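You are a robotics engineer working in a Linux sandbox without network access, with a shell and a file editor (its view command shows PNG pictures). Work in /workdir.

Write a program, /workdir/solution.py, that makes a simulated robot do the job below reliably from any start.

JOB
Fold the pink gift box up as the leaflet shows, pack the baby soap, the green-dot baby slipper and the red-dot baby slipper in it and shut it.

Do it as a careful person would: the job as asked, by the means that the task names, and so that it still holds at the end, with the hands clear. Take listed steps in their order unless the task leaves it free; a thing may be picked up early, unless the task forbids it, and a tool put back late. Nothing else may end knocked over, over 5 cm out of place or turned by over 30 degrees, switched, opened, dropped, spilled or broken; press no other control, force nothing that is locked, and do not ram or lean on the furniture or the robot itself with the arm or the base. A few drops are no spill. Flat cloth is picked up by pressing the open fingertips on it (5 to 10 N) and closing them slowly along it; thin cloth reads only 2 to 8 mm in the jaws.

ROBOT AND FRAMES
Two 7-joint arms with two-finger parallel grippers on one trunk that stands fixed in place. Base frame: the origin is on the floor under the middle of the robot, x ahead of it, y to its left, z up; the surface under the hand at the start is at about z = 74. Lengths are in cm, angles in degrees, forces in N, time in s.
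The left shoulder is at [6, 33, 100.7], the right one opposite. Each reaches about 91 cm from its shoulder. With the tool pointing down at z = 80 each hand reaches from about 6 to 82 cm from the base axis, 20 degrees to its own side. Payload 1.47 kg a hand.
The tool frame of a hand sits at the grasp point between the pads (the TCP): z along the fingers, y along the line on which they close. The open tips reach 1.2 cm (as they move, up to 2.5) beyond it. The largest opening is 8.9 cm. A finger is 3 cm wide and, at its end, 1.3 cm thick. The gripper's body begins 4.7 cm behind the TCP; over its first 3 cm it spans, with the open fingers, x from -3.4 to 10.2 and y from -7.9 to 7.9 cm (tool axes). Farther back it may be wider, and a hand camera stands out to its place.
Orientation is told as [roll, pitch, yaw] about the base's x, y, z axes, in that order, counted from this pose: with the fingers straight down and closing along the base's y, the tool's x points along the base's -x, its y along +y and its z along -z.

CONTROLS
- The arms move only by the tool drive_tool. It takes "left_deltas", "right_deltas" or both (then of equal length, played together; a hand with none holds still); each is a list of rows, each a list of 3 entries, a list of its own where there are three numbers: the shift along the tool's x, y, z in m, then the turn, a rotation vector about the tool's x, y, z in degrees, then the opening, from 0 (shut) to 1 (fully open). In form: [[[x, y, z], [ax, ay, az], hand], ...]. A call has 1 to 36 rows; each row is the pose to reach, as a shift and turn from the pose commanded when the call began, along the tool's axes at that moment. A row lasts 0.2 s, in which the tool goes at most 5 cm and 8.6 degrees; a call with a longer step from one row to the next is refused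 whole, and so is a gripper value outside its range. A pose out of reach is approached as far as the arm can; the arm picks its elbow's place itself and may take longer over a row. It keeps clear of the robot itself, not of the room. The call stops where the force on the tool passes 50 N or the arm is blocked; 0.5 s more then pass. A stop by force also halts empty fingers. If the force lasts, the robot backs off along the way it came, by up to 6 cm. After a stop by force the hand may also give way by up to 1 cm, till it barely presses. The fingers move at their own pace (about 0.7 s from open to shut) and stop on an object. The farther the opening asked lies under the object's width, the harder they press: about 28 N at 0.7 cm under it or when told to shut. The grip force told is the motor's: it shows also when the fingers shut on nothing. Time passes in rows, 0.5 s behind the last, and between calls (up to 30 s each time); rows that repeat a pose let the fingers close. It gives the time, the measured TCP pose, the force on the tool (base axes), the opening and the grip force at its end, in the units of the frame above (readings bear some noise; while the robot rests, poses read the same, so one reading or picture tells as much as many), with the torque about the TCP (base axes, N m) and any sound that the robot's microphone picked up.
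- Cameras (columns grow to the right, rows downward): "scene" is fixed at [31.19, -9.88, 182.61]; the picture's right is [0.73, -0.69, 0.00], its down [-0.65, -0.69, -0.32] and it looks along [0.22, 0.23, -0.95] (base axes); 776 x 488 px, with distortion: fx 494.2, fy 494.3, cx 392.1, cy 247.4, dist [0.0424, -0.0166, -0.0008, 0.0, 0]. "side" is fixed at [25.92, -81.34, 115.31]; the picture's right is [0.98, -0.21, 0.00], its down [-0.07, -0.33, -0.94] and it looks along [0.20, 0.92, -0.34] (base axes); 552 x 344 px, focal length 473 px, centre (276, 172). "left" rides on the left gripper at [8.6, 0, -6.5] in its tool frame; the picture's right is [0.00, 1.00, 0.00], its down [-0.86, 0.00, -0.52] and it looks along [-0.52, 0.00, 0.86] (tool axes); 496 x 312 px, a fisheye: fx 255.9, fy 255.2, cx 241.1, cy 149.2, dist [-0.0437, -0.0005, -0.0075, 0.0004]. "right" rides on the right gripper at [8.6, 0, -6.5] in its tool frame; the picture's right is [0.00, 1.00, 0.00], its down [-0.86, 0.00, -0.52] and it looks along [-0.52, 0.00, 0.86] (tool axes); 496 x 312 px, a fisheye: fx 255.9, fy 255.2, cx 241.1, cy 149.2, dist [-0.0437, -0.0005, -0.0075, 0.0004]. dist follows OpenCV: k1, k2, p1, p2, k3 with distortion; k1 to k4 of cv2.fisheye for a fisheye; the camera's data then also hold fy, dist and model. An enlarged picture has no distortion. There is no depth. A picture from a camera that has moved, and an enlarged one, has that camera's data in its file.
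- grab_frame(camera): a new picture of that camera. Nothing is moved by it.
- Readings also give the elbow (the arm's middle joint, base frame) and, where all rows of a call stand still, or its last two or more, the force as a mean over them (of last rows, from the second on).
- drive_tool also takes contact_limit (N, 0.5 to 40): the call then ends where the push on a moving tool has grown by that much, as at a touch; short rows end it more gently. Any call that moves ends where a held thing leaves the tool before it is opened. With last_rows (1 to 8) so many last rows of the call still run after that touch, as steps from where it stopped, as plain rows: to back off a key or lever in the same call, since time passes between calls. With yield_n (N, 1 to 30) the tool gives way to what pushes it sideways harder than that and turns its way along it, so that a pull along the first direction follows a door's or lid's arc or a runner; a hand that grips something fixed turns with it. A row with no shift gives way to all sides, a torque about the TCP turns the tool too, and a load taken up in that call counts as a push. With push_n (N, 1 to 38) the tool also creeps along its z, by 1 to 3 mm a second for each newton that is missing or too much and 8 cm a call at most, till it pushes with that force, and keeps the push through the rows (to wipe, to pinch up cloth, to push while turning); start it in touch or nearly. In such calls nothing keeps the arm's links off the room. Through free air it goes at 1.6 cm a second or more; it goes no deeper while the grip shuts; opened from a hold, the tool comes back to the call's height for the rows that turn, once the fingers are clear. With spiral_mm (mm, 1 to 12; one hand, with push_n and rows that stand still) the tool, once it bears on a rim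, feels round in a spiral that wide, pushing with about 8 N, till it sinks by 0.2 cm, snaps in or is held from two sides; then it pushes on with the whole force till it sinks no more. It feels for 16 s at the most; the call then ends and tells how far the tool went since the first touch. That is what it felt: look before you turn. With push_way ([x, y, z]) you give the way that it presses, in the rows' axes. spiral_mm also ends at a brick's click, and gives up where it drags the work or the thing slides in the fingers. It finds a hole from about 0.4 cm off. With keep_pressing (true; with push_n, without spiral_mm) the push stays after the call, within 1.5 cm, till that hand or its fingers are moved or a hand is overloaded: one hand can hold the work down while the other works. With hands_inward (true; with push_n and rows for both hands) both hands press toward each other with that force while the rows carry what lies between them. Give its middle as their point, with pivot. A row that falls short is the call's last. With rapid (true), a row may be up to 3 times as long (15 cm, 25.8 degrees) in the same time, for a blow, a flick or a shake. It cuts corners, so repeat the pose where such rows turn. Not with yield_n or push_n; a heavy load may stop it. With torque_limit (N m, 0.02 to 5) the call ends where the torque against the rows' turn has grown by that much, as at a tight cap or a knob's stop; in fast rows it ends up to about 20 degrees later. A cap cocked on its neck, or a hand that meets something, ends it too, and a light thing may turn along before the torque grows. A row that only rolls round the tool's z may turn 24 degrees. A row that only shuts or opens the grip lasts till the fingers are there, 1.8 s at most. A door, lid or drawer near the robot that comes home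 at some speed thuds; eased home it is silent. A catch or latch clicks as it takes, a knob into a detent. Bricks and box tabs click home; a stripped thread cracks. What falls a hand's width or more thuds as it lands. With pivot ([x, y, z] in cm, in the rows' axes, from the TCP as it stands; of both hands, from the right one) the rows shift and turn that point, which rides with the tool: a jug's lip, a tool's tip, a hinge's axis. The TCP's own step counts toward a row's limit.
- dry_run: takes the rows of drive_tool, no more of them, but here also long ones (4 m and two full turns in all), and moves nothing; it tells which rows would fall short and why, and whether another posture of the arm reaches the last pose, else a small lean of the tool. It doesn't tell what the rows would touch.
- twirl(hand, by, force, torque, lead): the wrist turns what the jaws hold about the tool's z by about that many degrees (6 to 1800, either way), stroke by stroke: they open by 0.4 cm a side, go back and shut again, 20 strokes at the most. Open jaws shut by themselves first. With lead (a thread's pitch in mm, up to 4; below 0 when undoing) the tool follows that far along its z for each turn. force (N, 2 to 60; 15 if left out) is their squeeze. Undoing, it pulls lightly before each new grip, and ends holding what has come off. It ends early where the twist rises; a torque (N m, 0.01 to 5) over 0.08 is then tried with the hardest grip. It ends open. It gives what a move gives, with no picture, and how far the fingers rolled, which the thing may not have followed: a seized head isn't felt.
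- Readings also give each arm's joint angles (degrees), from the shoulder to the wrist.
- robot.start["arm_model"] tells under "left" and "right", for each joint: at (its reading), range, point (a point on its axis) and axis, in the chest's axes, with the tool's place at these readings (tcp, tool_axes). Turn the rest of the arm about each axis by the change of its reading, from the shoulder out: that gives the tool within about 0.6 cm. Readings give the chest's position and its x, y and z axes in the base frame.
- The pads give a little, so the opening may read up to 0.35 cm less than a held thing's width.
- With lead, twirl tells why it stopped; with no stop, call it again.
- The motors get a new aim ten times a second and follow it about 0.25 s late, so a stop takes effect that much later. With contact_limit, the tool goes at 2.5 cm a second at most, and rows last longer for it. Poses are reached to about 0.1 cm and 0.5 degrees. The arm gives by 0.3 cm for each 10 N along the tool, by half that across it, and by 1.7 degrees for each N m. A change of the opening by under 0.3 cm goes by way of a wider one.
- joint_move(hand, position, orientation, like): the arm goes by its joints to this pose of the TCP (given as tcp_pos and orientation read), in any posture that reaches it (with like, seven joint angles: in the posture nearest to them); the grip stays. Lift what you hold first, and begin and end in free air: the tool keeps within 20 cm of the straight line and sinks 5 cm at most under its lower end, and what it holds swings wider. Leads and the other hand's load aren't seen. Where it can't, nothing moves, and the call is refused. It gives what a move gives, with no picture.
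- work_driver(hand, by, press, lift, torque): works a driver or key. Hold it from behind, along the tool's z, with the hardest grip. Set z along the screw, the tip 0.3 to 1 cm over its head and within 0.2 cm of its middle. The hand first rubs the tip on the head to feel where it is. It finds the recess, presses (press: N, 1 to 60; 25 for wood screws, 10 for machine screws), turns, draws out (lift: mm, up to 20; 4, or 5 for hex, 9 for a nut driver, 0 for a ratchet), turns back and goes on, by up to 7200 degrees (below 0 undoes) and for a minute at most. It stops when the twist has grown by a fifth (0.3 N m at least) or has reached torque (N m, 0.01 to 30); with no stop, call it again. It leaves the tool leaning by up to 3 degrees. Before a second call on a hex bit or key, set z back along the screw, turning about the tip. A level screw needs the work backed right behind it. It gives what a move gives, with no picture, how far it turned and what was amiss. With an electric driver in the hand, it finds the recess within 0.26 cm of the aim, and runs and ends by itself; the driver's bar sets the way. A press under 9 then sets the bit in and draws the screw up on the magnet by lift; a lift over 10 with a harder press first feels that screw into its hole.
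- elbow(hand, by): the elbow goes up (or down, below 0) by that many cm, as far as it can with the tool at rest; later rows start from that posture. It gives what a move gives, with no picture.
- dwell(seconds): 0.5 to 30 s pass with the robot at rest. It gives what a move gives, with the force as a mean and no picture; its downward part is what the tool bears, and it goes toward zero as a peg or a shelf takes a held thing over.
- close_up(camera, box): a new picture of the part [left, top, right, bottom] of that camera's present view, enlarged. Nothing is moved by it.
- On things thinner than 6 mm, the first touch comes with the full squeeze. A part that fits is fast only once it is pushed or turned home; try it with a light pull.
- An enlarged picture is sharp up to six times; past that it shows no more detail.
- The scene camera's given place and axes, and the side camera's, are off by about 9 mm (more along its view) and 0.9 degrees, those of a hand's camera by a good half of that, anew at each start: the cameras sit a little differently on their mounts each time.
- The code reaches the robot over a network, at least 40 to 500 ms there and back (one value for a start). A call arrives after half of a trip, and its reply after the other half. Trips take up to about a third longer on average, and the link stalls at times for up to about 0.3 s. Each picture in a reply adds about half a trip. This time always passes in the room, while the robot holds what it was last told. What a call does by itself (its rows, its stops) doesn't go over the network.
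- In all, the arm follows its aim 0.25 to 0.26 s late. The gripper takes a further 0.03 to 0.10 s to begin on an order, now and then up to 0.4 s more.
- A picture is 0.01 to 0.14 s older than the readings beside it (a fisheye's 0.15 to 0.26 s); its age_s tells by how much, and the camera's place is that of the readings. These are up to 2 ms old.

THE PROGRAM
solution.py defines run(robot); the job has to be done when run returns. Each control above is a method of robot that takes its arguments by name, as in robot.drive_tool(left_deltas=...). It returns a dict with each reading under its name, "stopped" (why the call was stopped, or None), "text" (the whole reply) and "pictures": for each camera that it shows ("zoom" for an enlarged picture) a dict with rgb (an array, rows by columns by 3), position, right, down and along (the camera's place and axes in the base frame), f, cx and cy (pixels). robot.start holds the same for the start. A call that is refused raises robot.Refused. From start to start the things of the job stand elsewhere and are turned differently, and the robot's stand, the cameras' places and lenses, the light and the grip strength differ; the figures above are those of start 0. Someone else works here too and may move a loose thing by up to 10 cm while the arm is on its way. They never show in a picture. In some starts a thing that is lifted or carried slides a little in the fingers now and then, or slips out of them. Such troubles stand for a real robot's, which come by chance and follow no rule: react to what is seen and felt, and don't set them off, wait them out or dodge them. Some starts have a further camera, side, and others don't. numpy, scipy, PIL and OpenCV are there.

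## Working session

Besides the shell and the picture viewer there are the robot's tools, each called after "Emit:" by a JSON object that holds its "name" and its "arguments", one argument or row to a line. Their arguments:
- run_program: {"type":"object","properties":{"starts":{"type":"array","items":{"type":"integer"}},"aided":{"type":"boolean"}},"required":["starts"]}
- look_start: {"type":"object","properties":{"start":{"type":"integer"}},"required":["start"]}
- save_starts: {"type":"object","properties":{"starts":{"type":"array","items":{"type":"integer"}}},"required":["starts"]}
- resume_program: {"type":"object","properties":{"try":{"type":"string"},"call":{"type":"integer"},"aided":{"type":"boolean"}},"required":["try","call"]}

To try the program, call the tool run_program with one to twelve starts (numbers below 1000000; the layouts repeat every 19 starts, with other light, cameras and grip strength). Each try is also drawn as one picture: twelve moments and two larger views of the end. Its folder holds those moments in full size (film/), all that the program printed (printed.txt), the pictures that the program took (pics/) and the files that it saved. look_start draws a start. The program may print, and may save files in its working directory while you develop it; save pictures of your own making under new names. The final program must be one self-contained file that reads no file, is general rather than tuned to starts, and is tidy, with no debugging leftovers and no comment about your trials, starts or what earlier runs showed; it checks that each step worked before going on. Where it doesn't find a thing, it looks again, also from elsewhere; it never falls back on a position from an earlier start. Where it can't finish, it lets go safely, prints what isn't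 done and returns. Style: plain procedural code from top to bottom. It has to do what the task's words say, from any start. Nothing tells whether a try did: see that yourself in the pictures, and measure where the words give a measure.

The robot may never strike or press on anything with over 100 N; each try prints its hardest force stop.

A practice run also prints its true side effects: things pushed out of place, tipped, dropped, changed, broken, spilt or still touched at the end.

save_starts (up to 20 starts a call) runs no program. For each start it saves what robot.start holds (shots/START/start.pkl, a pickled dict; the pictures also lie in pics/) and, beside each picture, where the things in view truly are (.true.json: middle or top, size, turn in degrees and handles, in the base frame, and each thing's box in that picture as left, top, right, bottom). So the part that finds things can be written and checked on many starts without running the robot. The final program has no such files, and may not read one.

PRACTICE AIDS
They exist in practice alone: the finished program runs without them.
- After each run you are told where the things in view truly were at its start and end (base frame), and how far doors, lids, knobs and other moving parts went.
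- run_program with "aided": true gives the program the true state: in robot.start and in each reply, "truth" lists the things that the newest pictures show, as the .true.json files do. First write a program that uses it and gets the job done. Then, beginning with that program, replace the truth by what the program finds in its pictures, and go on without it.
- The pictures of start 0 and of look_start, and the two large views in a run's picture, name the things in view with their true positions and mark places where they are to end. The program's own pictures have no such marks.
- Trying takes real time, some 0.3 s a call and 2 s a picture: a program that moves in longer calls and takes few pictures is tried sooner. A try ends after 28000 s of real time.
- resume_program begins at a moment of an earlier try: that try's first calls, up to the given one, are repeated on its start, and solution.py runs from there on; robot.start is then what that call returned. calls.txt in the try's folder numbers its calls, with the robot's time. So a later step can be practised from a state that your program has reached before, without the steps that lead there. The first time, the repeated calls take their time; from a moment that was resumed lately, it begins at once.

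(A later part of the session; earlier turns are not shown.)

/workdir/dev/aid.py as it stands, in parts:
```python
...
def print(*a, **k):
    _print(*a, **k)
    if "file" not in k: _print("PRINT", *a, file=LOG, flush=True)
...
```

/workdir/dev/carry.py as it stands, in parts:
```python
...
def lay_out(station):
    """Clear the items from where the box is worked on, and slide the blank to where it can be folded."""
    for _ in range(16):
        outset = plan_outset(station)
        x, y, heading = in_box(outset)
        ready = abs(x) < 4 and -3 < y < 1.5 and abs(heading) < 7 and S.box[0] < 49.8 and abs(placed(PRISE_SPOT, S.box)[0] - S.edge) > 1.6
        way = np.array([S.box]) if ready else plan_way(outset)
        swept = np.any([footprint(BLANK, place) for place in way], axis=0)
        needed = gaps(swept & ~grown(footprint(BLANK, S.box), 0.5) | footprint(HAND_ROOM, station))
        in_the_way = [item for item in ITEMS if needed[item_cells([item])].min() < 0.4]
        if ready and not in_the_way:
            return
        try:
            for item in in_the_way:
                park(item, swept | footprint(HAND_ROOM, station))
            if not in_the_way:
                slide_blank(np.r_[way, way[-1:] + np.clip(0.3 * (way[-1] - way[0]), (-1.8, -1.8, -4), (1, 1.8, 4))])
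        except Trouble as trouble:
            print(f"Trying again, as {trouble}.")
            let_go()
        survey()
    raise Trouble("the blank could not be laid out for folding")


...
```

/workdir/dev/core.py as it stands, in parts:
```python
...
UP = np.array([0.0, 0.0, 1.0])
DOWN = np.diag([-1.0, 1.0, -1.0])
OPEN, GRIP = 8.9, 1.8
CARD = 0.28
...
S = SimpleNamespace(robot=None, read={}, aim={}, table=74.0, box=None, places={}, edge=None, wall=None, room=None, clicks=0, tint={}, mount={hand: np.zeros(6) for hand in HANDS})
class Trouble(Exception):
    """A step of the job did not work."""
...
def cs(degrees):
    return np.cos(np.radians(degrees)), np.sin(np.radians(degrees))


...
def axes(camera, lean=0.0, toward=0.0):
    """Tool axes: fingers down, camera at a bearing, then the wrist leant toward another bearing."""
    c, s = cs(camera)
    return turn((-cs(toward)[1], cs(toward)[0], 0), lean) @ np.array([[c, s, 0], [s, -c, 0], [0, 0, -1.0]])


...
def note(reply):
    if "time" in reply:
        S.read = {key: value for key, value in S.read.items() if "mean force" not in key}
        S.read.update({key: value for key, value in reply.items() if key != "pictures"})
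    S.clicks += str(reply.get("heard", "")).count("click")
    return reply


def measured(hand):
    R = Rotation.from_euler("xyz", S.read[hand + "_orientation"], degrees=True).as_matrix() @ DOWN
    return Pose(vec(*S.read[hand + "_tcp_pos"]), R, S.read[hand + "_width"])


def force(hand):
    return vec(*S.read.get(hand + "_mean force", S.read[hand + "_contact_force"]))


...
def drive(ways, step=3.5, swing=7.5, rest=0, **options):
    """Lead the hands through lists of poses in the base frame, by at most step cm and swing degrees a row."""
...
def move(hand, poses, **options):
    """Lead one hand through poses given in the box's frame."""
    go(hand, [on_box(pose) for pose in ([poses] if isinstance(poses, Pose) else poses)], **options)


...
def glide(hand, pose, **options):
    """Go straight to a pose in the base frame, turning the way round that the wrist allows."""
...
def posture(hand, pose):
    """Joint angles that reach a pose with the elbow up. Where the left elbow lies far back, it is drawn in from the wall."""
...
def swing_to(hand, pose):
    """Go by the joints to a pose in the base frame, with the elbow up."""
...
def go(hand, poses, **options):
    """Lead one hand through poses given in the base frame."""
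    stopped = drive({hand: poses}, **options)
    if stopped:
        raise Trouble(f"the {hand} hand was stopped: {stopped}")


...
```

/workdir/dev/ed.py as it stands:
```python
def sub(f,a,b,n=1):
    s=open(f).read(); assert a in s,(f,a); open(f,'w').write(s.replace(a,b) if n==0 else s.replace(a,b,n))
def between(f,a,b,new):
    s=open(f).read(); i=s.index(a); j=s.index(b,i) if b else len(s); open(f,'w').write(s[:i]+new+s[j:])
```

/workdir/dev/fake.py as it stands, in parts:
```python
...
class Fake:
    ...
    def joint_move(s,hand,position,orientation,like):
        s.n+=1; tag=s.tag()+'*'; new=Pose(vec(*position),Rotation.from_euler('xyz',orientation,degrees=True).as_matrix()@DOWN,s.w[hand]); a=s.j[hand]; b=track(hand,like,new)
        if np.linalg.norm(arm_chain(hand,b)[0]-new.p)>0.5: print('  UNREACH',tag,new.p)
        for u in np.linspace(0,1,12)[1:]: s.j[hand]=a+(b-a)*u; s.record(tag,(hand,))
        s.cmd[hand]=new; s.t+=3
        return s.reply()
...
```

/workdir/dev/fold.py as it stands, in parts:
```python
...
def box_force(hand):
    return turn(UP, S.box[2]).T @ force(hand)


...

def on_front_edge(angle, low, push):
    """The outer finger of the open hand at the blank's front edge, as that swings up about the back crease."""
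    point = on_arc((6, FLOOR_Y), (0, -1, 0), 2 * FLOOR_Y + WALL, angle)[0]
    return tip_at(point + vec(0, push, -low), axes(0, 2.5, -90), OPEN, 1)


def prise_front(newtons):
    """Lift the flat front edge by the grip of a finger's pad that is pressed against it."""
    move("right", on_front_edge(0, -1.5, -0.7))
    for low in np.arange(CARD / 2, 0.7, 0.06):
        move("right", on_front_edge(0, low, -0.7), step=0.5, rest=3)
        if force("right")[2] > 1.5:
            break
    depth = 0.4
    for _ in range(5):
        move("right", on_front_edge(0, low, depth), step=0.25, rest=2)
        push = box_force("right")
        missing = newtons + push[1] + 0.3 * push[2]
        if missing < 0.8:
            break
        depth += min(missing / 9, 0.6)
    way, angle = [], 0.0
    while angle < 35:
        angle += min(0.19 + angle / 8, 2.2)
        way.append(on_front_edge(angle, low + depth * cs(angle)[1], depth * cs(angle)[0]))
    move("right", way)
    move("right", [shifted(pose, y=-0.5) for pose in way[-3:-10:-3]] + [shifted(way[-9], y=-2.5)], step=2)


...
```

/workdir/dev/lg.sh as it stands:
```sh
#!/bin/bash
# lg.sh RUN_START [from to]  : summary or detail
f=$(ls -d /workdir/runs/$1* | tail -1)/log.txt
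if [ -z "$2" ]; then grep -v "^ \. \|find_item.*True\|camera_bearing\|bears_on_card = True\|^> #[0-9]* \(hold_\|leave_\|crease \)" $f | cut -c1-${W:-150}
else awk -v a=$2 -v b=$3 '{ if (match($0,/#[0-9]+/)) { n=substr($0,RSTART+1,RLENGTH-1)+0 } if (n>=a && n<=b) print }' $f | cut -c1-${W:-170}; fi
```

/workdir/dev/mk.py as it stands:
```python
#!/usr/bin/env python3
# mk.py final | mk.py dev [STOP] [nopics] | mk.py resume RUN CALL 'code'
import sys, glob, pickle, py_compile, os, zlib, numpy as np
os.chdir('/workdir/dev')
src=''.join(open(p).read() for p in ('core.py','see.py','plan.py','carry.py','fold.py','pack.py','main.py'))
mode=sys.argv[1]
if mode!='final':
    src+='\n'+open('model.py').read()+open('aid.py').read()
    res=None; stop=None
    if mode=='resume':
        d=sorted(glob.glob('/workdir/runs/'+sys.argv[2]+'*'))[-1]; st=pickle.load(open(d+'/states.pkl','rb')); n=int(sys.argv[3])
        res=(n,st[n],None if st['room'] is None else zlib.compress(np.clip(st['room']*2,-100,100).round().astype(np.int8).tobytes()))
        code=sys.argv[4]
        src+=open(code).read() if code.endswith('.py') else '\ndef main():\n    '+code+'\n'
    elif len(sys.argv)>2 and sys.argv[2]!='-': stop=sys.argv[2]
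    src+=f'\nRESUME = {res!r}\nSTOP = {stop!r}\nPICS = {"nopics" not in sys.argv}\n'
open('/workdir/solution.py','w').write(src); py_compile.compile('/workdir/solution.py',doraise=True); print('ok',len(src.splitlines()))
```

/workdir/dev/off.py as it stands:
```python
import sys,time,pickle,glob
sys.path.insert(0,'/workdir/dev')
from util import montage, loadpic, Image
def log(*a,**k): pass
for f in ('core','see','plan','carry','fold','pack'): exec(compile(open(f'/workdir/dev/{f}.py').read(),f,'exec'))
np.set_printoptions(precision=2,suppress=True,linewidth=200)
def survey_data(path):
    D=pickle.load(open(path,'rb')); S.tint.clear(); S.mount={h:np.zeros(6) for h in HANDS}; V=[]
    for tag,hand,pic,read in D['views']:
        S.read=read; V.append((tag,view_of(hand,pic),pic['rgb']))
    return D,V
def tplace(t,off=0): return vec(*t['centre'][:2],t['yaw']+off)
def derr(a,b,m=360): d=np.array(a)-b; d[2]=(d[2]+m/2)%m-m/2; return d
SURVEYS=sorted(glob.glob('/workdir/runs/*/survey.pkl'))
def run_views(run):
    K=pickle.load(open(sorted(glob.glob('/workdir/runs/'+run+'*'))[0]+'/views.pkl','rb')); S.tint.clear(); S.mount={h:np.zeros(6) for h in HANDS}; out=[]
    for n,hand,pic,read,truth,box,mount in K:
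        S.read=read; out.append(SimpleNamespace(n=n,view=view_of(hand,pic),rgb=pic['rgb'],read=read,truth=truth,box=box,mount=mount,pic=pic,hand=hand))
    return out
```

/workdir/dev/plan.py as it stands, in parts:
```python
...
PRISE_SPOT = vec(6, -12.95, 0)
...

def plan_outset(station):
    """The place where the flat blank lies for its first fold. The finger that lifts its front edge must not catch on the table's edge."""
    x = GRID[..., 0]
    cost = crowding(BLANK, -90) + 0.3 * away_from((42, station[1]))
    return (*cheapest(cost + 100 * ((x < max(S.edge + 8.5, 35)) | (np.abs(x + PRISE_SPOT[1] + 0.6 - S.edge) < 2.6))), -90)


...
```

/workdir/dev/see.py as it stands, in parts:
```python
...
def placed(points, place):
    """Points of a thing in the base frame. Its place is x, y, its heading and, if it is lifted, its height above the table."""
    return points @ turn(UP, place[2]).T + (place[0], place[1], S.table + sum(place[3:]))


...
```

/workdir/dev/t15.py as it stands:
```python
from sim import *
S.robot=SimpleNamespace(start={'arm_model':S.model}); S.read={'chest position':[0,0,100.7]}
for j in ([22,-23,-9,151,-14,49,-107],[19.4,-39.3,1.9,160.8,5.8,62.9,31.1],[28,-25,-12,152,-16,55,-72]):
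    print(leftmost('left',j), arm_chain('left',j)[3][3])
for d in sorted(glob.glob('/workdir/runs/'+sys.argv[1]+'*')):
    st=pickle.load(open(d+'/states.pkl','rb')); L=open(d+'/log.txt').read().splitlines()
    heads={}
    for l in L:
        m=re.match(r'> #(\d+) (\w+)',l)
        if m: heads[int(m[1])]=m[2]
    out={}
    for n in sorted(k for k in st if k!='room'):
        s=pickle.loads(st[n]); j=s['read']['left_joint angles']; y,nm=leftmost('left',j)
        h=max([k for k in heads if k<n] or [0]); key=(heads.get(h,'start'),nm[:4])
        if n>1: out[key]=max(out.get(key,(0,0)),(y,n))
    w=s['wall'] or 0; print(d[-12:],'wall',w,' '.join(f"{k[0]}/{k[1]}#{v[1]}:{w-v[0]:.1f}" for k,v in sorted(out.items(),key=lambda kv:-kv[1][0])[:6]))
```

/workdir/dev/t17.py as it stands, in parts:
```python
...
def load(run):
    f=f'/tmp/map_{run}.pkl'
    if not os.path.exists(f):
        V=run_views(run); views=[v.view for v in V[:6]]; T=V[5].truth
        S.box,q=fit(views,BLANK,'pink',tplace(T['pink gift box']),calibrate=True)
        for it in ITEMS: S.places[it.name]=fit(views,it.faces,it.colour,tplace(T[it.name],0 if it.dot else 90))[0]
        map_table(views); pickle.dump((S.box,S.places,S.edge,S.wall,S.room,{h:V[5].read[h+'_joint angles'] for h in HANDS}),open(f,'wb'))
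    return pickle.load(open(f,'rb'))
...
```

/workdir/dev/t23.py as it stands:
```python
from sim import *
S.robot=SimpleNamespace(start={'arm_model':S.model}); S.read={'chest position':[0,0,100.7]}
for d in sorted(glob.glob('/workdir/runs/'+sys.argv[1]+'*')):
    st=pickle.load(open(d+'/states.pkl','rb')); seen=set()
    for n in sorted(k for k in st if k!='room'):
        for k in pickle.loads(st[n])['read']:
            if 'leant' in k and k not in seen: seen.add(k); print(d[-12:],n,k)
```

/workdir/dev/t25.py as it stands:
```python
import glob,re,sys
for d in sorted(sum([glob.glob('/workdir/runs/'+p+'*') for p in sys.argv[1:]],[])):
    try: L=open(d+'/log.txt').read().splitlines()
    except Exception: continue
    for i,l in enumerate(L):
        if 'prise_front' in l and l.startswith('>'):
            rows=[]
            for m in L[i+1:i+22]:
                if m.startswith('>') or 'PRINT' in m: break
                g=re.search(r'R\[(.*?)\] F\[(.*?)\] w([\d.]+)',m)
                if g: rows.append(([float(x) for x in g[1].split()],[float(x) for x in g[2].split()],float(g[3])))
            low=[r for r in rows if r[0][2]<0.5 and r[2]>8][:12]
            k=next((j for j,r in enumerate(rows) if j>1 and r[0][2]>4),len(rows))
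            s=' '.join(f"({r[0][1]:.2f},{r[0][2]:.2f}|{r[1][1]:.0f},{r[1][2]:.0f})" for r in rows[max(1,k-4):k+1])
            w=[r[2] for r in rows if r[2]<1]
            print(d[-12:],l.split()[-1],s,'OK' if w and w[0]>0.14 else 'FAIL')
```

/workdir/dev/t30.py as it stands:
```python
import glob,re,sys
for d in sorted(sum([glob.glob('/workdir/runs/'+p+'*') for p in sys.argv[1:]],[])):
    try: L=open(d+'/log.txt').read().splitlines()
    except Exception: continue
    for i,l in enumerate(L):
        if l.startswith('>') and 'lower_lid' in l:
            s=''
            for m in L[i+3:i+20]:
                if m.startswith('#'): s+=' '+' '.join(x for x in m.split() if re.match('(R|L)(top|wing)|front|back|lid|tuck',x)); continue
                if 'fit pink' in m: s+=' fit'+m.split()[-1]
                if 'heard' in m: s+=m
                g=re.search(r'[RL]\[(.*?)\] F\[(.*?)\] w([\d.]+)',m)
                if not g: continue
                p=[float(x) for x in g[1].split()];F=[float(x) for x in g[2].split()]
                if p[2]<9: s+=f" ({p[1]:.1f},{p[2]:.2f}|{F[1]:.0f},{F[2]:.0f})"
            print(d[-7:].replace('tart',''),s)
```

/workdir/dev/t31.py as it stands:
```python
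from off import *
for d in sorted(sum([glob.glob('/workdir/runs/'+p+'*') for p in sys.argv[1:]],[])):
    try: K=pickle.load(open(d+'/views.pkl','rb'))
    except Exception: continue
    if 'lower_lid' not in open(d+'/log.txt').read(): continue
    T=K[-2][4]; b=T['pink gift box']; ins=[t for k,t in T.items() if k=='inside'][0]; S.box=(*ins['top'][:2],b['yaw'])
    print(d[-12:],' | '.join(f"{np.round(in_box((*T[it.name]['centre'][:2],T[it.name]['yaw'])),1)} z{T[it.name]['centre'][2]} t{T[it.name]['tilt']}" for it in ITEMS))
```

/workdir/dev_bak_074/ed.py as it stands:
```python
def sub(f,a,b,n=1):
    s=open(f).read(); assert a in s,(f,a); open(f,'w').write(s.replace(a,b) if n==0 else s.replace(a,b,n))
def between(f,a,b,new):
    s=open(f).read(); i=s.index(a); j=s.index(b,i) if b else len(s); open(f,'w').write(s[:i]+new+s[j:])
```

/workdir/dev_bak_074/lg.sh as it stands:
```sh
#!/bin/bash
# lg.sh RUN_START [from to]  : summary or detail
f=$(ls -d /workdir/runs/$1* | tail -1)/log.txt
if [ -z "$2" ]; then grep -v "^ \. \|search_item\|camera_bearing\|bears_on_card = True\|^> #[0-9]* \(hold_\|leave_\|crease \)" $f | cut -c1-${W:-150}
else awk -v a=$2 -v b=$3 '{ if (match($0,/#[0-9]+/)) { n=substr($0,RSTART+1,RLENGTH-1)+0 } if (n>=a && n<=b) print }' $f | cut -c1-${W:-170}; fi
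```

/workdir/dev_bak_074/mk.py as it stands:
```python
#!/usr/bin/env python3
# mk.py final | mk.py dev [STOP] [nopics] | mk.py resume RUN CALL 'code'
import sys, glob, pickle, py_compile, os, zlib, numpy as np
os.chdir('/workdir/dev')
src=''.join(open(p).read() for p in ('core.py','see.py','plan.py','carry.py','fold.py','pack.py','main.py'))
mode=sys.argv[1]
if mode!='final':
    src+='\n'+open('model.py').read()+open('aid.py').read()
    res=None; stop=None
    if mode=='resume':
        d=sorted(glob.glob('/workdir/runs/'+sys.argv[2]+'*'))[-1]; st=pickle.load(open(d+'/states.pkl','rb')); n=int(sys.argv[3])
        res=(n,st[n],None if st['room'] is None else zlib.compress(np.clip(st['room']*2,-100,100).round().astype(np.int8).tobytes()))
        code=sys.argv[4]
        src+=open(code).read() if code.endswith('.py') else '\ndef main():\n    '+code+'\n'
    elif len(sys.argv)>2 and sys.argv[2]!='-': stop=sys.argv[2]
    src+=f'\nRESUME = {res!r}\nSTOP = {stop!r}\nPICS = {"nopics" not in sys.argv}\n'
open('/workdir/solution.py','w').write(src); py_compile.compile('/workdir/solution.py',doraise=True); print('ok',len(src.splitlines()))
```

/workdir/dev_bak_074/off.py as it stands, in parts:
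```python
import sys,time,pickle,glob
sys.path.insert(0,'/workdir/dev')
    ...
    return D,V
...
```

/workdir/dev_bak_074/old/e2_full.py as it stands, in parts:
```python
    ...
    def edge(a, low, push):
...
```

```bash
cd /workdir/dev; python3 - <<'E'
from ed import *
between('core.py','def swing_to(hand, pose):','def go(hand, poses','''def swing_to(hand, pose):
    """Go by the joints to a pose in the base frame, with the elbow up. Where that is refused, try from above the pose, then go straight."""
    angles = Rotation.from_matrix(pose.R @ DOWN.T).as_euler("xyz", degrees=True)
    pose = pose._replace(width=S.aim[hand].width)
    for _ in range(2):
        with suppress(S.robot.Refused):
            reply = note(S.robot.joint_move(hand=hand, position=pose.p.tolist(), orientation=angles.tolist(), like=posture(hand, pose).tolist()))
            S.aim[hand] = measured(hand)._replace(width=pose.width) if reply["stopped"] else pose
            if reply["stopped"]:
                raise Trouble(f"the {hand} arm was stopped: {reply['stopped']}")
            return
        drive({hand: [S.aim[hand]._replace(p=pose.p + 8 * UP)]})
    glide(hand, pose)


''')
E
python3 t25.py 079; python3 t23.py 079; python3 t15.py 079; python3 t30.py 079; python3 t31.py 079; grep -h "" /workdir/runs/079*/printed.txt | sort | uniq -c | cut -c1-200
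```

```text
079_start133 6 (-8.60,0.04|0,1) (-8.59,0.03|-0,3) (-7.50,-0.09|-3,2) (-7.36,-0.07|-7,3) (-4.03,10.23|-10,5) OK
079_start135 6 (-8.52,0.06|0,1) (-8.52,0.02|-1,2) (-7.65,0.01|-5,3) (-7.52,0.01|-7,4) (-4.15,10.39|-7,4) OK
079_start136 6 (-8.55,0.06|0,0) (-8.53,0.04|-1,2) (-7.58,0.01|-4,2) (-7.47,-0.00|-7,3) (-4.05,10.58|-6,2) OK
079_start137 6 (-8.53,0.07|0,2) (-7.58,-0.03|-4,1) (-7.48,-0.03|-8,4) (-7.43,0.11|-0,0) (-3.62,10.39|1,0) FAIL
079_start137 8 (-6.85,0.03|-2,1) (-6.22,-0.00|-2,2) (-5.64,0.01|-2,3) (-5.05,0.04|-3,3) (-1.48,8.84|-0,-0) FAIL
079_start137 10 (-6.75,0.06|-1,2) (-6.21,0.07|-0,1) (-5.56,0.07|-0,2) (-5.04,-0.01|-2,2) (-1.51,8.87|0,-0) FAIL
079_start137 6 (-8.54,0.04|-0,2) (-7.58,-0.09|-3,2) (-7.44,-0.07|-7,4) (-7.38,0.19|0,-0) (-3.59,10.34|-0,0) FAIL
079_start137 8 (-6.90,0.02|-3,1) (-6.27,0.02|-4,3) (-5.68,0.03|-4,3) (-5.23,0.03|-7,4) (-1.96,9.00|-6,1) FAIL
079_start137 10 (-6.75,-0.02|-1,2) (-6.18,-0.04|-1,2) (-5.60,-0.05|-1,2) (-5.24,-0.05|-4,1) (-1.45,8.82|0,-0) FAIL
079_start137 6 (-8.47,0.03|-0,1) (-8.47,0.02|-0,2) (-7.54,0.04|-4,2) (-7.44,0.04|-6,3) (-4.04,10.44|-7,4) OK
079_start139 6 (-8.50,0.08|0,1) (-8.47,0.06|-0,3) (-7.45,-0.04|-2,2) (-7.38,-0.04|-6,3) (-4.02,10.24|-7,3) OK
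079_start142 6 (-8.56,0.07|-0,1) (-8.46,0.03|-0,2) (-7.65,0.07|-4,2) (-7.47,0.05|-8,4) (-4.08,10.43|-9,3) OK
079_start144 6 (-8.50,0.03|1,2) (-7.48,-0.07|-3,3) (-7.34,-0.09|-6,2) (-7.29,0.10|0,-0) (-3.66,10.31|-0,1) FAIL
079_start144 8 (-6.88,0.02|-3,2) (-6.32,0.02|-3,3) (-5.65,0.03|-4,3) (-5.56,0.02|-10,5) (-1.88,9.20|-0,0) FAIL
079_start144 10 (-6.81,0.06|-1,1) (-6.15,0.04|-1,1) (-5.57,0.08|-2,0) (-5.53,0.06|-10,3) (-1.87,9.17|-1,1) FAIL
079_start144 6 (-8.42,0.05|0,1) (-8.43,0.04|1,2) (-7.47,-0.06|-3,1) (-7.36,-0.07|-7,3) (-3.97,10.45|-9,4) OK
079_start147 6 (-8.49,0.23|0,1) (-8.51,0.21|0,3) (-7.81,0.17|-8,7) (-4.23,10.74|-6,3) OK
079_start148 6 (-8.56,0.10|-0,0) (-8.51,0.06|-0,2) (-7.63,0.00|-4,3) (-7.53,-0.02|-7,3) (-4.09,10.45|-9,4) OK
079_start150 6 (-8.48,0.23|-0,0) (-8.51,0.22|0,2) (-7.60,0.18|-3,2) (-7.49,0.17|-8,4) (-4.07,10.53|-9,3) OK
079_start151 6 (-8.52,0.10|0,-0) (-8.52,0.07|0,2) (-7.71,0.05|-6,2) (-7.69,0.04|-7,3) (-4.29,10.50|-8,4) OK
(np.float64(48.537388635521665), 'elbow') [ 0.24  0.97 -0.06]
(np.float64(49.66735897759434), 'elbow') [0.36 0.93 0.02]
(np.float64(49.73926357636796), 'elbow') [ 0.29  0.95 -0.09]
079_start133 wall 54.0 pick/neck#305:3.6 survey/neck#49:3.9 crease/w7to#383:5.0 leave_lid/neck#377:5.5 survey/elbo#3:6.3 crease/neck#160:7.4
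079_start135 wall 54.5 pick/neck#278:3.8 crease/w7to#385:4.7 leave_lid/neck#206:5.1 look_into_box/neck#265:6.1 pick/elbo#281:6.3 crease/elbo#382:7.2
079_start136 wall 59.0 pick/neck#32:8.3 survey/neck#37:8.3 crease/neck#166:8.5 crease/w7to#161:9.1 survey/elbo#3:9.3 hold_front/neck#155:10.3
079_start137 wall 49.5 survey/elbo#3:0.4 lower_lid/elbo#576:0.8 pick/neck#473:2.9 leave_lid/elbo#411:3.5 survey/neck#51:3.6 crease/elbo#552:3.6
079_start139 wall 58.5 pick/neck#51:4.3 crease/w7to#389:5.4 survey/neck#69:5.6 leave_lid/neck#243:5.9 survey/elbo#4:7.5 crease/neck#158:8.4
079_start141 wall 0 survey/elbo#5:-47.1
079_start142 wall 54.5 pick/neck#293:2.4 pick/cam#294:3.0 survey/elbo#3:4.9 pick/elbo#273:6.6 leave_lid/neck#204:7.4 crease/w7to#375:7.5
079_start144 wall 59.0 crease/w7to#479:5.4 leave_lid/neck#305:6.0 pick/neck#33:6.4 survey/neck#3:6.5 look_into_box/neck#418:7.5 crease/neck#219:8.6
079_start147 wall 49.0 survey/elbo#3:-0.3 lower_lid/elbo#373:1.0 pick/neck#271:2.7 look_into_box/elbo#285:2.9 leave_lid/elbo#209:3.1 crease/elbo#128:3.1
079_start148 wall 49.0 survey/elbo#3:-0.3 lower_lid/elbo#406:1.4 pick/neck#38:2.6 survey/neck#65:3.0 pick/elbo#280:3.1 leave_lid/elbo#243:3.1
079_start150 wall 58.5 pick/neck#264:2.3 crease/w7to#372:4.9 leave_lid/neck#366:5.5 survey/neck#51:6.8 crease/neck#149:8.4 pick/elbo#297:9.1
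079_start151 wall 59.0 pick/neck#46:4.9 survey/neck#51:4.9 leave_lid/neck#229:6.0 crease/neck#143:8.4 crease/w7to#138:9.3 hold_front/neck#132:10.3
133  (-3.0,8.18|-2,2) (-5.7,5.58|-1,3) (-5.5,5.22|0,6) (-5.4,5.14|1,9) (-5.3,5.13|1,10) (-5.2,5.07|2,11) back=91 front=89 Lwing=89 Ltop=87 lid=91 Rwing=89 Rtop=88 tuck=89 fit0.94
135  (-2.9,8.32|-2,5) (-5.7,5.50|-0,3) (-5.6,5.25|0,6) (-5.4,5.18|1,9) (-5.3,5.12|2,10) back=91 front=89 Lwing=89 Ltop=93 lid=91 Rwing=89 Rtop=84 tuck=89 fit0.97
137  (-2.9,8.42|1,3) (-5.7,5.47|-0,3) (-5.6,5.25|0,6) (-5.4,5.17|2,10) (-5.3,5.13|2,9) (-5.2,5.08|2,10) back=91 front=89 Lwing=89 Ltop=85 lid=91 Rwing=89 Rtop=88 tuck=89 fit0.95
139  (-2.9,8.32|-2,5) (-5.6,5.53|-0,3) (-5.5,5.28|0,5) (-5.4,5.16|2,9) (-5.3,5.12|2,9) (-5.1,5.09|2,11) back=91 front=89 Lwing=89 Ltop=87 lid=91 Rwing=89 Rtop=92 tuck=89 fit0.98
142  (-2.9,8.38|-2,4) (-5.7,5.39|-0,3) (-5.5,5.26|0,6) (-5.4,5.20|1,8) (-5.3,5.11|2,10) back=91 front=89 Lwing=89 Ltop=92 lid=91 Rwing=89 Rtop=84 tuck=89 fit0.94
144  (-2.9,8.28|-2,4) (-5.7,5.37|-0,2) (-5.5,5.23|-0,5) (-5.4,5.15|2,9) (-5.2,5.10|1,10) back=91 front=89 Lwing=89 Ltop=92 lid=91 Rwing=88 Rtop=95 tuck=89 fit0.97
147  (-3.0,8.41|-1,3) (-5.7,5.54|2,3) (-5.7,5.26|0,7) (-5.5,5.20|1,9) (-5.3,5.16|2,9) (-5.2,5.10|2,10) back=91 front=89 Lwing=89 Ltop=91 lid=91 Rwing=89 Rtop=90 tuck=89 fit0.95
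148  (-2.9,8.26|-1,4) (-5.7,5.56|-0,3) (-5.6,5.25|0,6) (-5.5,5.16|2,9) (-5.2,5.10|2,11) back=91 front=89 Lwing=89 Ltop=88 lid=91 Rwing=89 Rtop=86 tuck=89 fit0.92
150  (-2.9,8.30|-2,4) (-5.7,5.45|0,3) (-5.5,5.24|1,6) (-5.4,5.17|1,9) (-5.3,5.12|2,10) back=91 front=89 Lwing=89 Ltop=90 lid=91 Rwing=89 Rtop=94 tuck=89 fit0.96
079_start133 [-0.1 -0.5 90. ] z75.5 t0 | [-5.6 -0.1  1. ] z75.9 t0 | [  5.8  -0.  179. ] z75.9 t0
079_start135 [ -0.1  -0.6 -90. ] z75.5 t0 | [-5.5 -0.1  0. ] z75.9 t0 | [  5.5   0.  179. ] z75.9 t0
079_start137 [-0.1 -0.5 90. ] z75.5 t0 | [-5.3 -0.  -2. ] z75.9 t0 | [  5.7  -0.1 178. ] z75.9 t0
079_start139 [-0.2 -0.3 90. ] z75.5 t0 | [  -5.3   -0.1 -180. ] z75.9 t0 | [  5.3  -0.1 179. ] z75.9 t0
079_start142 [ -0.2  -0.1 -90. ] z75.5 t0 | [  -5.6   -0.1 -180. ] z75.9 t0 | [ 5.7 -0.2  1. ] z75.9 t0
079_start144 [ -0.2  -0.2 -90. ] z75.5 t0 | [-5.4 -0.1 -2. ] z75.9 t0 | [  5.2  -0.1 179. ] z75.9 t0
079_start147 [ 0.3 -0.4 91. ] z75.5 t0 | [-5.4 -0.   0. ] z75.9 t0 | [  5.4   0.  179. ] z75.9 t0
079_start148 [ 0.3 -0.5 90. ] z75.5 t0 | [-5.4 -0.  -1. ] z75.9 t0 | [  5.5  -0.1 179. ] z75.9 t0
079_start150 [ 0.3 -0.3 90. ] z75.5 t0 | [  -5.2   -0.1 -179. ] z75.9 t0 | [  5.3  -0.1 178. ] z75.9 t0
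      1 Stopped, as an inner wall did not roll over. Not done: fold the box; pack the baby soap; pack the green-dot baby slipper; pack the red-dot baby slipper; shut the box.
      1 Stopped, as it found no way there; nothing moved. Not done: fold the box; pack the baby soap; pack the green-dot baby slipper; pack the red-dot baby slipper; shut the box.
      1 Stopped, as the tabs of an inner wall did not click into their slots. Not done: fold the box; pack the baby soap; pack the green-dot baby slipper; pack the red-dot baby slipper; shut the box.
      9 The box is folded, packed and shut.
      2 Trying again, as the baby soap is not under the hand.
      3 Trying again, as the front wall could not be lifted.
      1 Trying again, as the left hand was stopped: stopped in row 5 (left hand): the held thing left the tool; the commanded pose is now the measured one.
      1 Trying again, as the right hand was stopped: stopped in row 1 (right hand): the force on the tool changed by as much as was asked; the commanded pose now lies on the row's line, as far along a
```

```bash
cd /workdir/dev; cat t25.py; ./lg.sh 079_start137 | grep -n "prise\|hold_blank\|plan_\|blank_is\|PRINT\|slide" | head -40;
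```

```text
import glob,re,sys
for d in sorted(sum([glob.glob('/workdir/runs/'+p+'*') for p in sys.argv[1:]],[])):
    try: L=open(d+'/log.txt').read().splitlines()
    except Exception: continue
    for i,l in enumerate(L):
        if 'prise_front' in l and l.startswith('>'):
            rows=[]
            for m in L[i+1:i+22]:
                if m.startswith('>') or 'PRINT' in m: break
                g=re.search(r'R\[(.*?)\] F\[(.*?)\] w([\d.]+)',m)
                if g: rows.append(([float(x) for x in g[1].split()],[float(x) for x in g[2].split()],float(g[3])))
            low=[r for r in rows if r[0][2]<0.5 and r[2]>8][:12]
            k=next((j for j,r in enumerate(rows) if j>1 and r[0][2]>4),len(rows))
            s=' '.join(f"({r[0][1]:.2f},{r[0][2]:.2f}|{r[1][1]:.0f},{r[1][2]:.0f})" for r in rows[max(1,k-4):k+1])
            w=[r[2] for r in rows if r[2]<1]
            print(d[-12:],l.split()[-1],s,'OK' if w and w[0]>0.14 else 'FAIL')
6: #20 plan_station = (47.00 0.00 -90)
8: #20 plan_outset = (43.50 0.00 -90)
10: #20 plan_parking baby left = (50.00 34.00 90)
15: #34 plan_parking red-d right = (71.50 -33.50 120)
24: #56 plan_outset = (43.50 0.00 -90)
25:> #56 slide_blank
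27: #63 blank_is_there = True
33: #75 plan_outset = (43.50 0.00 -90)
35: #85 blank_is_there = True
37:> #86 prise_front 6
39:> #103 prise_front 8
40:> #122 prise_front 10
41:PRINT Trying again, as the front wall could not be lifted.
48: #149 plan_outset = (43.50 0.00 -90)
49:> #149 slide_blank
51: #156 blank_is_there = True
57: #168 plan_outset = (43.50 0.00 -90)
59: #178 blank_is_there = True
61:> #179 prise_front 6
63:> #197 prise_front 8
64:> #215 prise_front 10
65:PRINT Trying again, as the front wall could not be lifted.
72: #242 plan_outset = (43.50 0.00 -90)
73:> #242 slide_blank
75: #249 blank_is_there = True
81: #260 plan_outset = (43.50 0.00 -90)
83: #270 blank_is_there = True
85:> #271 prise_front 6
167:PRINT The box is folded, packed and shut.
```

```bash
cd /workdir/dev; W=110 ./lg.sh 079_start137 83 122; W=110 ./lg.sh 079_start137 270 282; python3 - <<'E'
from off import *
for run in ('079_start137','079_start144','079_start133','079_start147','079_start148','079_start139'):
    K=pickle.load(open(glob.glob('/workdir/runs/'+run+'*')[0]+'/views.pkl','rb'))
    st=pickle.load(open(glob.glob('/workdir/runs/'+run+'*')[0]+'/states.pkl','rb'))
    L=open(glob.glob('/workdir/runs/'+run+'*')[0]+'/log.txt').read().splitlines()
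    ns=[int(l.split()[1][1:]) for l in L if l.startswith('>') and 'prise_front 6' in l]
    for n in ns:
        s=pickle.loads(st[n]); t=s['truth']['pink gift box']
        print(run,n,'edge',s['edge'],'box',np.round(s['box'],2),'true',t['centre'],t['yaw'])
E
```

```text
 . #83 drive t=170 L[-2.96 9.83 0.92] F[-1.6 -1.7 17.8] w8.91 j[22 54 8 70 8 80 28]
 #85 fit pink = (44.03 -0.70 -86.60) 0.84
 #85 blank_is_there = True
> #85 grip_front_wall
 . #86 drive t=173 R[5.99 -9.34 14.28] F[0.5 1. -0.7] w8.87 j[29 -12 13 142 1 47 128]
> #86 prise_front 6
 . #87 drive t=174 R[5.99 -8.56 1.84] F[-0.5 0.5 0.2] w8.87 j[28 8 13 146 -8 24 135]
 . #88 drive t=176 R[6.03 -8.54 0.15] F[-0. -0.1 0. ] w8.87 j[28 11 12 146 -11 21 137]
 . #89 drive t=178 R[6.04 -8.53 0.15] F[0.1 -0.3 0. ] w8.87 j[28 11 12 146 -11 21 137]
 . #90 drive t=179 R[6.03 -8.58 0.11] F[0.1 0.2 0.1] w8.87 j[28 11 12 146 -11 21 137]
 . #91 drive t=181 R[6.03 -8.58 0.11] F[-0.2 -0.1 0.1] w8.87 j[28 11 12 146 -11 21 137]
 . #92 drive t=182 R[5.98 -8.53 0.07] F[-0.3 0.4 1.5] w8.87 j[28 12 12 146 -11 21 137]
 . #93 drive t=184 R[5.98 -7.58 -0.03] F[-0.1 -3.6 1.2] w8.95 j[28 13 11 145 -11 21 136]
 . #94 drive t=186 R[6.07 -7.48 -0.03] F[2.1 -7.6 3.9] w8.98 j[28 13 11 144 -11 22 136]
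 . #95 drive t=188 R[6.06 -7.43 0.11] F[-0.8 -0.1 0.3] w8.84 j[28 12 11 144 -11 22 135]
  !! #95 stopped stopped in row 7 (right hand): the held thing left the tool; the commanded pose is now the me
 . #96 drive t=194 R[6.05 -3.62 10.39] F[0. 0.6 0.1] w8.84 j[25 2 13 136 -2 41 126]
 . #97 drive t=196 R[6.07 -8.65 5.54] F[0.4 -0.6 0.4] w8.84 j[27 1 15 146 -3 31 130]
 . #98 drive t=197 R[5.97 -7.4 0.59] F[-0. -0.4 -0.4] w8.84 j[27 12 12 144 -10 23 134]
 . #99 drive t=201 R[6. -4.86 8.15] F[0.3 -0. -0.3] w8.84 j[25 3 14 139 -3 37 127]
 . #100 drive t=205 R[5.99 3.22 15.05] F[0.1 -0.1 0.1] w8.84 j[22 8 11 118 -2 54 120]
 . #101 drive t=208 R[6.01 3.15 15.11] F[0.1 0. 0.2] w0.0 j[22 7 11 117 -2 56 120]
 . #102 drive t=210 R[ 6.06 -10.8 19.11] F[-0.8 1.5 0.5] w8.89 j[26 -17 16 138 5 59 125]
 . #103 drive t=212 R[6.09 -9.29 14.33] F[-0.4 -0.9 0.4] w8.89 j[25 -12 17 142 3 48 126]
> #103 prise_front 8
 . #104 drive t=213 R[6.04 -8.47 1.76] F[0.5 -0.3 -0.1] w8.89 j[24 8 16 146 -9 24 135]
 . #105 drive t=215 R[6. -8.5 0.15] F[-0.1 -0.2 -0.1] w8.89 j[25 12 15 146 -12 21 137]
 . #106 drive t=217 R[6. -8.5 0.14] F[0. -0.1 -0.1] w8.89 j[25 12 15 146 -12 21 137]
 . #107 drive t=218 R[6.01 -8.51 0.09] F[0. -0.2 1. ] w8.89 j[25 12 15 146 -12 21 137]
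 . #108 drive t=220 R[6.01 -8.51 0.09] F[-0.2 -0.5 1.1] w8.89 j[25 12 15 146 -12 21 137]
 . #109 drive t=221 R[6.01 -8.48 0.05] F[0.2 -0.6 2.5] w8.89 j[25 12 15 146 -12 21 138]
 . #110 drive t=223 R[6.02 -7.43 0.04] F[-0.3 -0.7 1.6] w8.89 j[25 13 14 144 -12 22 137]
 . #111 drive t=225 R[6.03 -6.85 0.03] F[0.6 -1.8 1.3] w8.91 j[24 14 14 144 -12 22 136]
 . #112 drive t=227 R[6. -6.22 -0. ] F[0.1 -2.3 2.2] w8.91 j[24 14 14 142 -13 22 136]
 . #113 drive t=228 R[5.97 -5.64 0.01] F[0.3 -2. 2.8] w8.96 j[24 15 14 142 -13 22 135]
 . #114 drive t=230 R[6.01 -5.05 0.04] F[0.2 -2.8 2.7] w8.96 j[24 16 13 141 -13 23 135]
 . #115 drive t=237 R[6. -1.48 8.84] F[-0.1 -0.5 -0.4] w8.85 j[21 6 15 133 -5 39 126]
 . #116 drive t=238 R[5.97 -6.1 4.76] F[0.9 0.1 -0.4] w8.85 j[23 6 16 142 -6 30 131]
 . #117 drive t=240 R[6.03 -7.49 0.59] F[0.9 -0.1 -0.2] w8.85 j[24 12 15 145 -11 22 136]
 . #118 drive t=244 R[5.98 -4.79 8.1 ] F[0.1 1.5 -0.6] w8.85 j[22 3 16 139 -4 37 128]
 . #119 drive t=248 R[6.01 3.19 15.03] F[-0.6 0.3 0.1] w8.85 j[20 9 14 118 -3 54 121]
 . #120 drive t=250 R[5.99 3.16 15.05] F[0.1 -0. 0.2] w0.01 j[19 8 14 116 -2 56 121]
 . #121 drive t=253 R[ 5.94 -10.81 19.04] F[0.2 -0.2 0.7] w8.83 j[24 -17 18 138 6 59 125]
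 . #122 drive t=254 R[6.07 -9.35 14.33] F[-1.2 -0.4 1. ] w8.83 j[23 -12 19 142 3 48 126]
> #122 prise_front 10
 #270 fit pink = (44.34 0.13 -89.24) 0.72
 #270 blank_is_there = True
> #270 grip_front_wall
 . #271 drive t=578 R[5.98 -9.34 14.32] F[0.4 -0. 0.5] w8.87 j[30 -10 14 140 1 47 132]
> #271 prise_front 6
 . #272 drive t=580 R[5.96 -8.4 1.81] F[0.1 -0.2 -0.3] w8.87 j[29 10 13 144 -9 24 139]
 . #273 drive t=583 R[5.93 -8.52 0.16] F[0.1 0.1 0.2] w8.87 j[30 12 12 145 -12 22 141]
 . #274 drive t=584 R[5.93 -8.54 0.15] F[-0.2 0.5 0.8] w8.87 j[30 12 12 145 -12 21 141]
 . #275 drive t=586 R[5.98 -8.47 0.03] F[-0.2 -0.4 1.4] w8.87 j[30 13 12 145 -12 21 141]
 . #276 drive t=587 R[5.98 -8.47 0.02] F[0. -0. 1.9] w8.87 j[30 13 11 145 -12 21 141]
 . #277 drive t=589 R[6. -7.54 0.04] F[-0.6 -3.8 2.1] w8.93 j[29 14 11 143 -12 22 140]
 . #278 drive t=591 R[6.08 -7.44 0.04] F[0.3 -6.4 2.6] w8.93 j[29 14 11 143 -12 22 140]
 . #279 drive t=598 R[6.12 -4.04 10.44] F[1.2 -6.8 3.6] w8.93 j[26 2 13 134 -3 42 130]
 . #280 drive t=600 R[5.99 -8.58 5.73] F[0.3 -0.2 0. ] w8.91 j[28 3 14 144 -5 31 136]
 . #281 drive t=601 R[6.01 -7.41 0.56] F[-0.9 0.5 0.8] w8.91 j[29 13 12 143 -11 23 140]
 . #282 drive t=605 R[6.05 -5.14 8.07] F[0.9 -6.5 2.3] w8.92 j[26 4 13 138 -4 37 132]
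079_start137 86 edge 35.0 box [ 44.03  -0.7  -86.6 ] true [44.2, -0.9, 74.2] -87.0
079_start137 179 edge 35.0 box [ 44.56   0.05 -89.03] true [44.7, -0.1, 74.2] -89.0
079_start137 271 edge 35.0 box [ 44.34   0.13 -89.24] true [44.6, -0.2, 74.7] -89.0
079_start144 72 edge 30.0 box [ 40.12   9.88 -91.27] true [40.4, 9.8, 74.2] -91.0
079_start144 165 edge 30.0 box [ 39.68   9.63 -90.09] true [40.0, 9.6, 74.2] -90.0
079_start133 105 edge 30.0 box [ 40.44   5.45 -95.89] true [40.7, 5.6, 74.2] -96.0
079_start147 73 edge 25.0 box [ 41.19 -11.29 -87.86] true [41.2, -11.4, 74.2] -88.0
079_start148 101 edge 30.0 box [ 40.55   0.5  -94.29] true [40.7, 0.4, 74.2] -94.0
079_start139 104 edge 30.0 box [ 40.28  11.16 -94.76] true [40.6, 11.1, 74.2] -95.0
```

```bash
cd /workdir/dev; python3 - <<'E'
from ed import *
sub('fold.py','''def on_front_edge(angle, low, push):''','''def on_front_edge(angle, low, push, lean=2.5):''')
sub('fold.py','''axes(0, 2.5, -90), OPEN, 1)


def prise''','''axes(0, lean, -90), OPEN, 1)


def prise''')
between('fold.py','def prise_front(newtons):','''    move("right", way)''','''def prise_front(newtons):
    """Lift the flat front edge by the grip of a finger's pad that is pressed against it. Beyond the table's edge the finger goes lower."""
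    lean, sink = (9, 0.22) if overhang() > 0 else (2.5, 0.06)
    move("right", on_front_edge(0, -1.5, -0.7, lean))
    for low in np.arange(CARD / 2, 0.85, sink):
        move("right", on_front_edge(0, low, -0.7, lean), step=0.5, rest=3)
        if force("right")[2] > 1.5:
            break
    depth = 0.4
    for _ in range(5):
        move("right", on_front_edge(0, low, depth, lean), step=0.25, rest=2)
        push = box_force("right")
        missing = newtons + push[1] + 0.3 * push[2]
        if missing < 0.8:
            break
        depth += min(missing / 9, 0.6)
    way, angle = [], 0.0
    while angle < 35:
        angle += min(0.19 + angle / 8, 2.2)
        way.append(on_front_edge(angle, low + depth * cs(angle)[1], depth * cs(angle)[0], np.interp(angle, (2, 12), (lean, 2.5))))
''')
sub('plan.py','''def plan_outset(station):''','''def overhang():
    """How far the finger that lifts the blank's front edge would be beyond the table's edge."""
    return S.edge - placed(PRISE_SPOT, S.box)[0]


def plan_outset(station):''')
sub('carry.py',"abs(placed(PRISE_SPOT, S.box)[0] - S.edge) > 1.6","not -1.6 < overhang() < 2.2")
E
for r in 139 142 144; do ./lg.sh 079_start$r | grep -B7 -A9 "Trying again, as the \(baby\|left\|right\)" | cut -c1-140; echo ----; done; grep -l "left hand was stopped" /workdir/runs/079*/printed.txt
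```

```text
> #21 lay_out (47.00 9.00 -90)
 #21 plan_outset = (39.50 8.50 -90)
> #21 park baby 
 #21 plan_parking baby left = (62.50 38.00 60)
> #21 pick left baby  4.50
 #24 fit soap = (59.76 33.46 26.83) 0.93
 #28 fit soap = (59.76 33.46 26.83) 0.00
PRINT Trying again, as the baby soap is not under the hand.
> #30 survey
 #38 fit pink = (50.94 4.88 -123.84) 0.99
 #38 fit soap = (55.31 41.57 27.16) 0.83
 #38 fit cream = (39.38 39.82 169.09) 1.00
 #38 fit cream = (46.70 -21.44 -81.31) 0.99
 #38 plan_outset = (39.50 8.50 -90)
> #38 park green
 #38 plan_parking green left = (39.50 43.00 90)
> #38 pick left green 4.50
----
> #206 roll_side -1
  !! #213 heard click, click
#222 roll_side t=540 box[0.1 -0.3 0.2] 0/0 back=89 front=85 Lbear=90 Lfear=90 Linner=88 Louter=90 Ltop=92 lid=2 Rbear=90 Rfear=90 Rinner=95 
> #226 pack baby 
> #227 pick left baby  9
 #230 fit soap = (65.43 28.32 112.36) 0.84
 #234 fit soap = (65.43 28.32 112.36) 0.00
PRINT Trying again, as the baby soap is not under the hand.
> #237 look_into_box -1
 #244 fit pink = (47.47 3.03 -89.95) 0.66
 #244 colour_share soap = 0.00
 #244 fit soap = (62.20 37.54 110.64) 0.45
 #244 find_item baby = False
 #244 lies_in_box baby = False
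 #252 fit soap = (62.32 37.84 -69.15) 0.78
> #261 pick left baby  9
 #264 fit soap = (62.23 37.77 110.44) 0.91
----
 #385 lies_in_box green = True
#386 pack t=850 box[-0. -0.2 0.1] -0/0 back=89 front=86 Lbear=90 Lfear=90 Linner=88 Louter=90 Ltop=92 Rbear=90 Rfear=90 Rinner=91 Router=90 
> #386 pack red-d
> #386 pick right red-d 9
 #389 fit cream = (40.59 -25.15 -82.72) 0.92
 #393 fit cream = (40.64 -25.20 -82.20) 1.00
  !! #395 stopped stopped in row 1 (right hand): the force on the tool changed by as much as was asked; the commanded pose now lies on the r
PRINT Trying again, as the right hand was stopped: stopped in row 1 (right hand): the force on the tool changed by as much as was asked; the
> #398 look_into_box 1
 #405 fit pink = (47.17 9.60 -90.65) 0.72
 #405 colour_share cream = 0.03
 #405 fit cream = (48.40 14.75 -94.28) 0.64
 #405 find_item red-d = False
 #405 lies_in_box red-d = False
 #413 fit cream = (40.61 -25.01 -81.78) 0.96
> #421 pick right red-d 9
 #424 fit cream = (40.61 -25.15 -82.71) 0.91
----
/workdir/runs/079_start135/printed.txt
```

```bash
cd /workdir/dev; W=200 ./lg.sh 079_start144 390 397;  W=200 ./lg.sh 079_start144 426 432; ./lg.sh 079_start135 | grep -B7 -A14 "Trying again" | cut -c1-170; grep -h "force on the tool changed" /workdir/runs/07[1-9]*/log.txt | grep -v PRINT | cut -c1-70 | awk '{print $6,$7,$8}' | sort | uniq -c
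```

```text
 . #390 joint t=857 R[34.61 -6.37 13.89] F[0.7 0.2 0.7] w0.0 j[13 -10 -1 138 1 61 5]
 . #391 drive t=858 R[34.46 -6.33 6.74] F[0.7 0.1 0.5] w8.88 j[13 -1 0 144 1 46 4]
 #393 fit cream = (40.64 -25.20 -82.20) 1.00
 . #394 drive t=861 R[34.65 -6.33 5.15] F[0.5 -0.2 0.2] w7.39 j[13 1 -1 144 1 43 4]
 . #395 drive t=863 R[34.51 -6.18 2.22] F[-1.6 0.7 1.2] w7.39 j[13 6 0 144 1 38 4]
  !! #395 stopped stopped in row 1 (right hand): the force on the tool changed by as much as was asked; the commanded pose now lies on the row's line, as far along as the tool got
PRINT Trying again, as the right hand was stopped: stopped in row 1 (right hand): the force on the tool changed by as much as was asked; the commanded pose now lies on the row's line, as far along as 
 . #396 drive t=865 R[34.53 -6.38 11.16] F[-1.1 -0.5 -1. ] w7.39 j[13 -7 0 141 1 54 4]
 . #397 drive t=869 R[29.17 -4.19 15.06] F[-0.6 -0. -0.7] w8.87 j[24 -12 -1 141 -11 48 -99]
 . #426 drive t=921 R[34.76 -5.87 6.63] F[-0.7 0.9 0.2] w8.86 j[16 0 -3 143 1 45 4]
 #428 fit cream = (40.68 -25.19 -82.23) 1.00
 . #429 drive t=924 R[34.81 -5.83 5.13] F[0.8 0.3 -0.6] w7.37 j[16 1 -3 143 1 43 4]
 . #430 drive t=926 R[34.64 -5.84 1.75] F[-1.3 -0.2 0.8] w7.37 j[16 7 -3 144 2 37 3]
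 . #431 drive t=928 R[34.72 -5.95 1.18] F[-0.2 0.1 0.1] w4.76 j[16 7 -3 144 2 37 3]
 . #432 drive t=930 R[34.8 -6.02 10.11] F[0.8 0.5 -0.9] w4.76 j[15 -6 -3 141 0 53 4]
  !! #215 heard click, click
#226 roll_side t=594 box[-0. -0.2 0.2] 0/0 back=89 front=86 Lbear=90 Lfear=90 Linner=86 Louter=90 Ltop=93 Rbear=90 Rfear=90 Rinner=96 Router=90 Rtop=8
> #230 pack baby 
> #231 pick left baby  9
 #234 fit soap = (63.81 40.30 60.23) 0.81
 #238 fit soap = (63.75 40.27 59.81) 0.77
  !! #242 stopped stopped in row 5 (left hand): the held thing left the tool; the commanded pose is now the measured one
PRINT Trying again, as the left hand was stopped: stopped in row 5 (left hand): the held thing left the tool; the commanded pose is now the measured o
> #245 look_into_box -1
 #252 fit pink = (47.43 5.71 -90.01) 0.70
 #252 colour_share soap = 0.00
 #252 fit soap = (62.35 40.62 142.02) 0.32
 #252 find_item baby = False
 #252 lies_in_box baby = False
 #260 fit soap = (64.73 41.59 54.79) 0.71
> #269 pick left baby  9
 #272 fit soap = (63.79 41.54 54.29) 0.72
 #276 fit soap = (63.47 41.74 54.34) 0.56
> #282 put_in -1 baby 
 #286 fit soap = (44.87 5.85 -91.44 7.47) 0.91
 #286 fit soap = (44.87 5.85 88.56 7.47) 0.91
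 #286 fit pink = (47.52 5.81 -90.05) 0.78
      1 row 1 (right
      1 row 12 (left
      3 row 12 (right
      6 row 15 (left
      9 row 2 (left
      2 row 2 (right
      3 row 3 (left
```

```bash
cd /workdir/dev; python3 t17.py 079_start137 2>&1 | cut -c1-200; python3 mk.py dev; rm -rf ../dev_bak_081; mkdir ../dev_bak_081; cp *.py *.sh ../dev_bak_081/
```

```text
     stroke 27 / 27 [ 54. -11. -59.] [ 42.   2. -94.] [[-12.8, 9.0], [20.7, 2.5]]
079_start137 wall 49.5 edge 35.0 [ 47.   0. -90.] {'bab': [50, 34, 90], 'gre': [61, 37, -41], 'red': [72, -34, 120]} t 785
     bend_inner_wall<roll_side | fast 26
     glide<look_into_box | lid -0.5 rcam
     lower_lid | lim 1 l7
ok 1450
```

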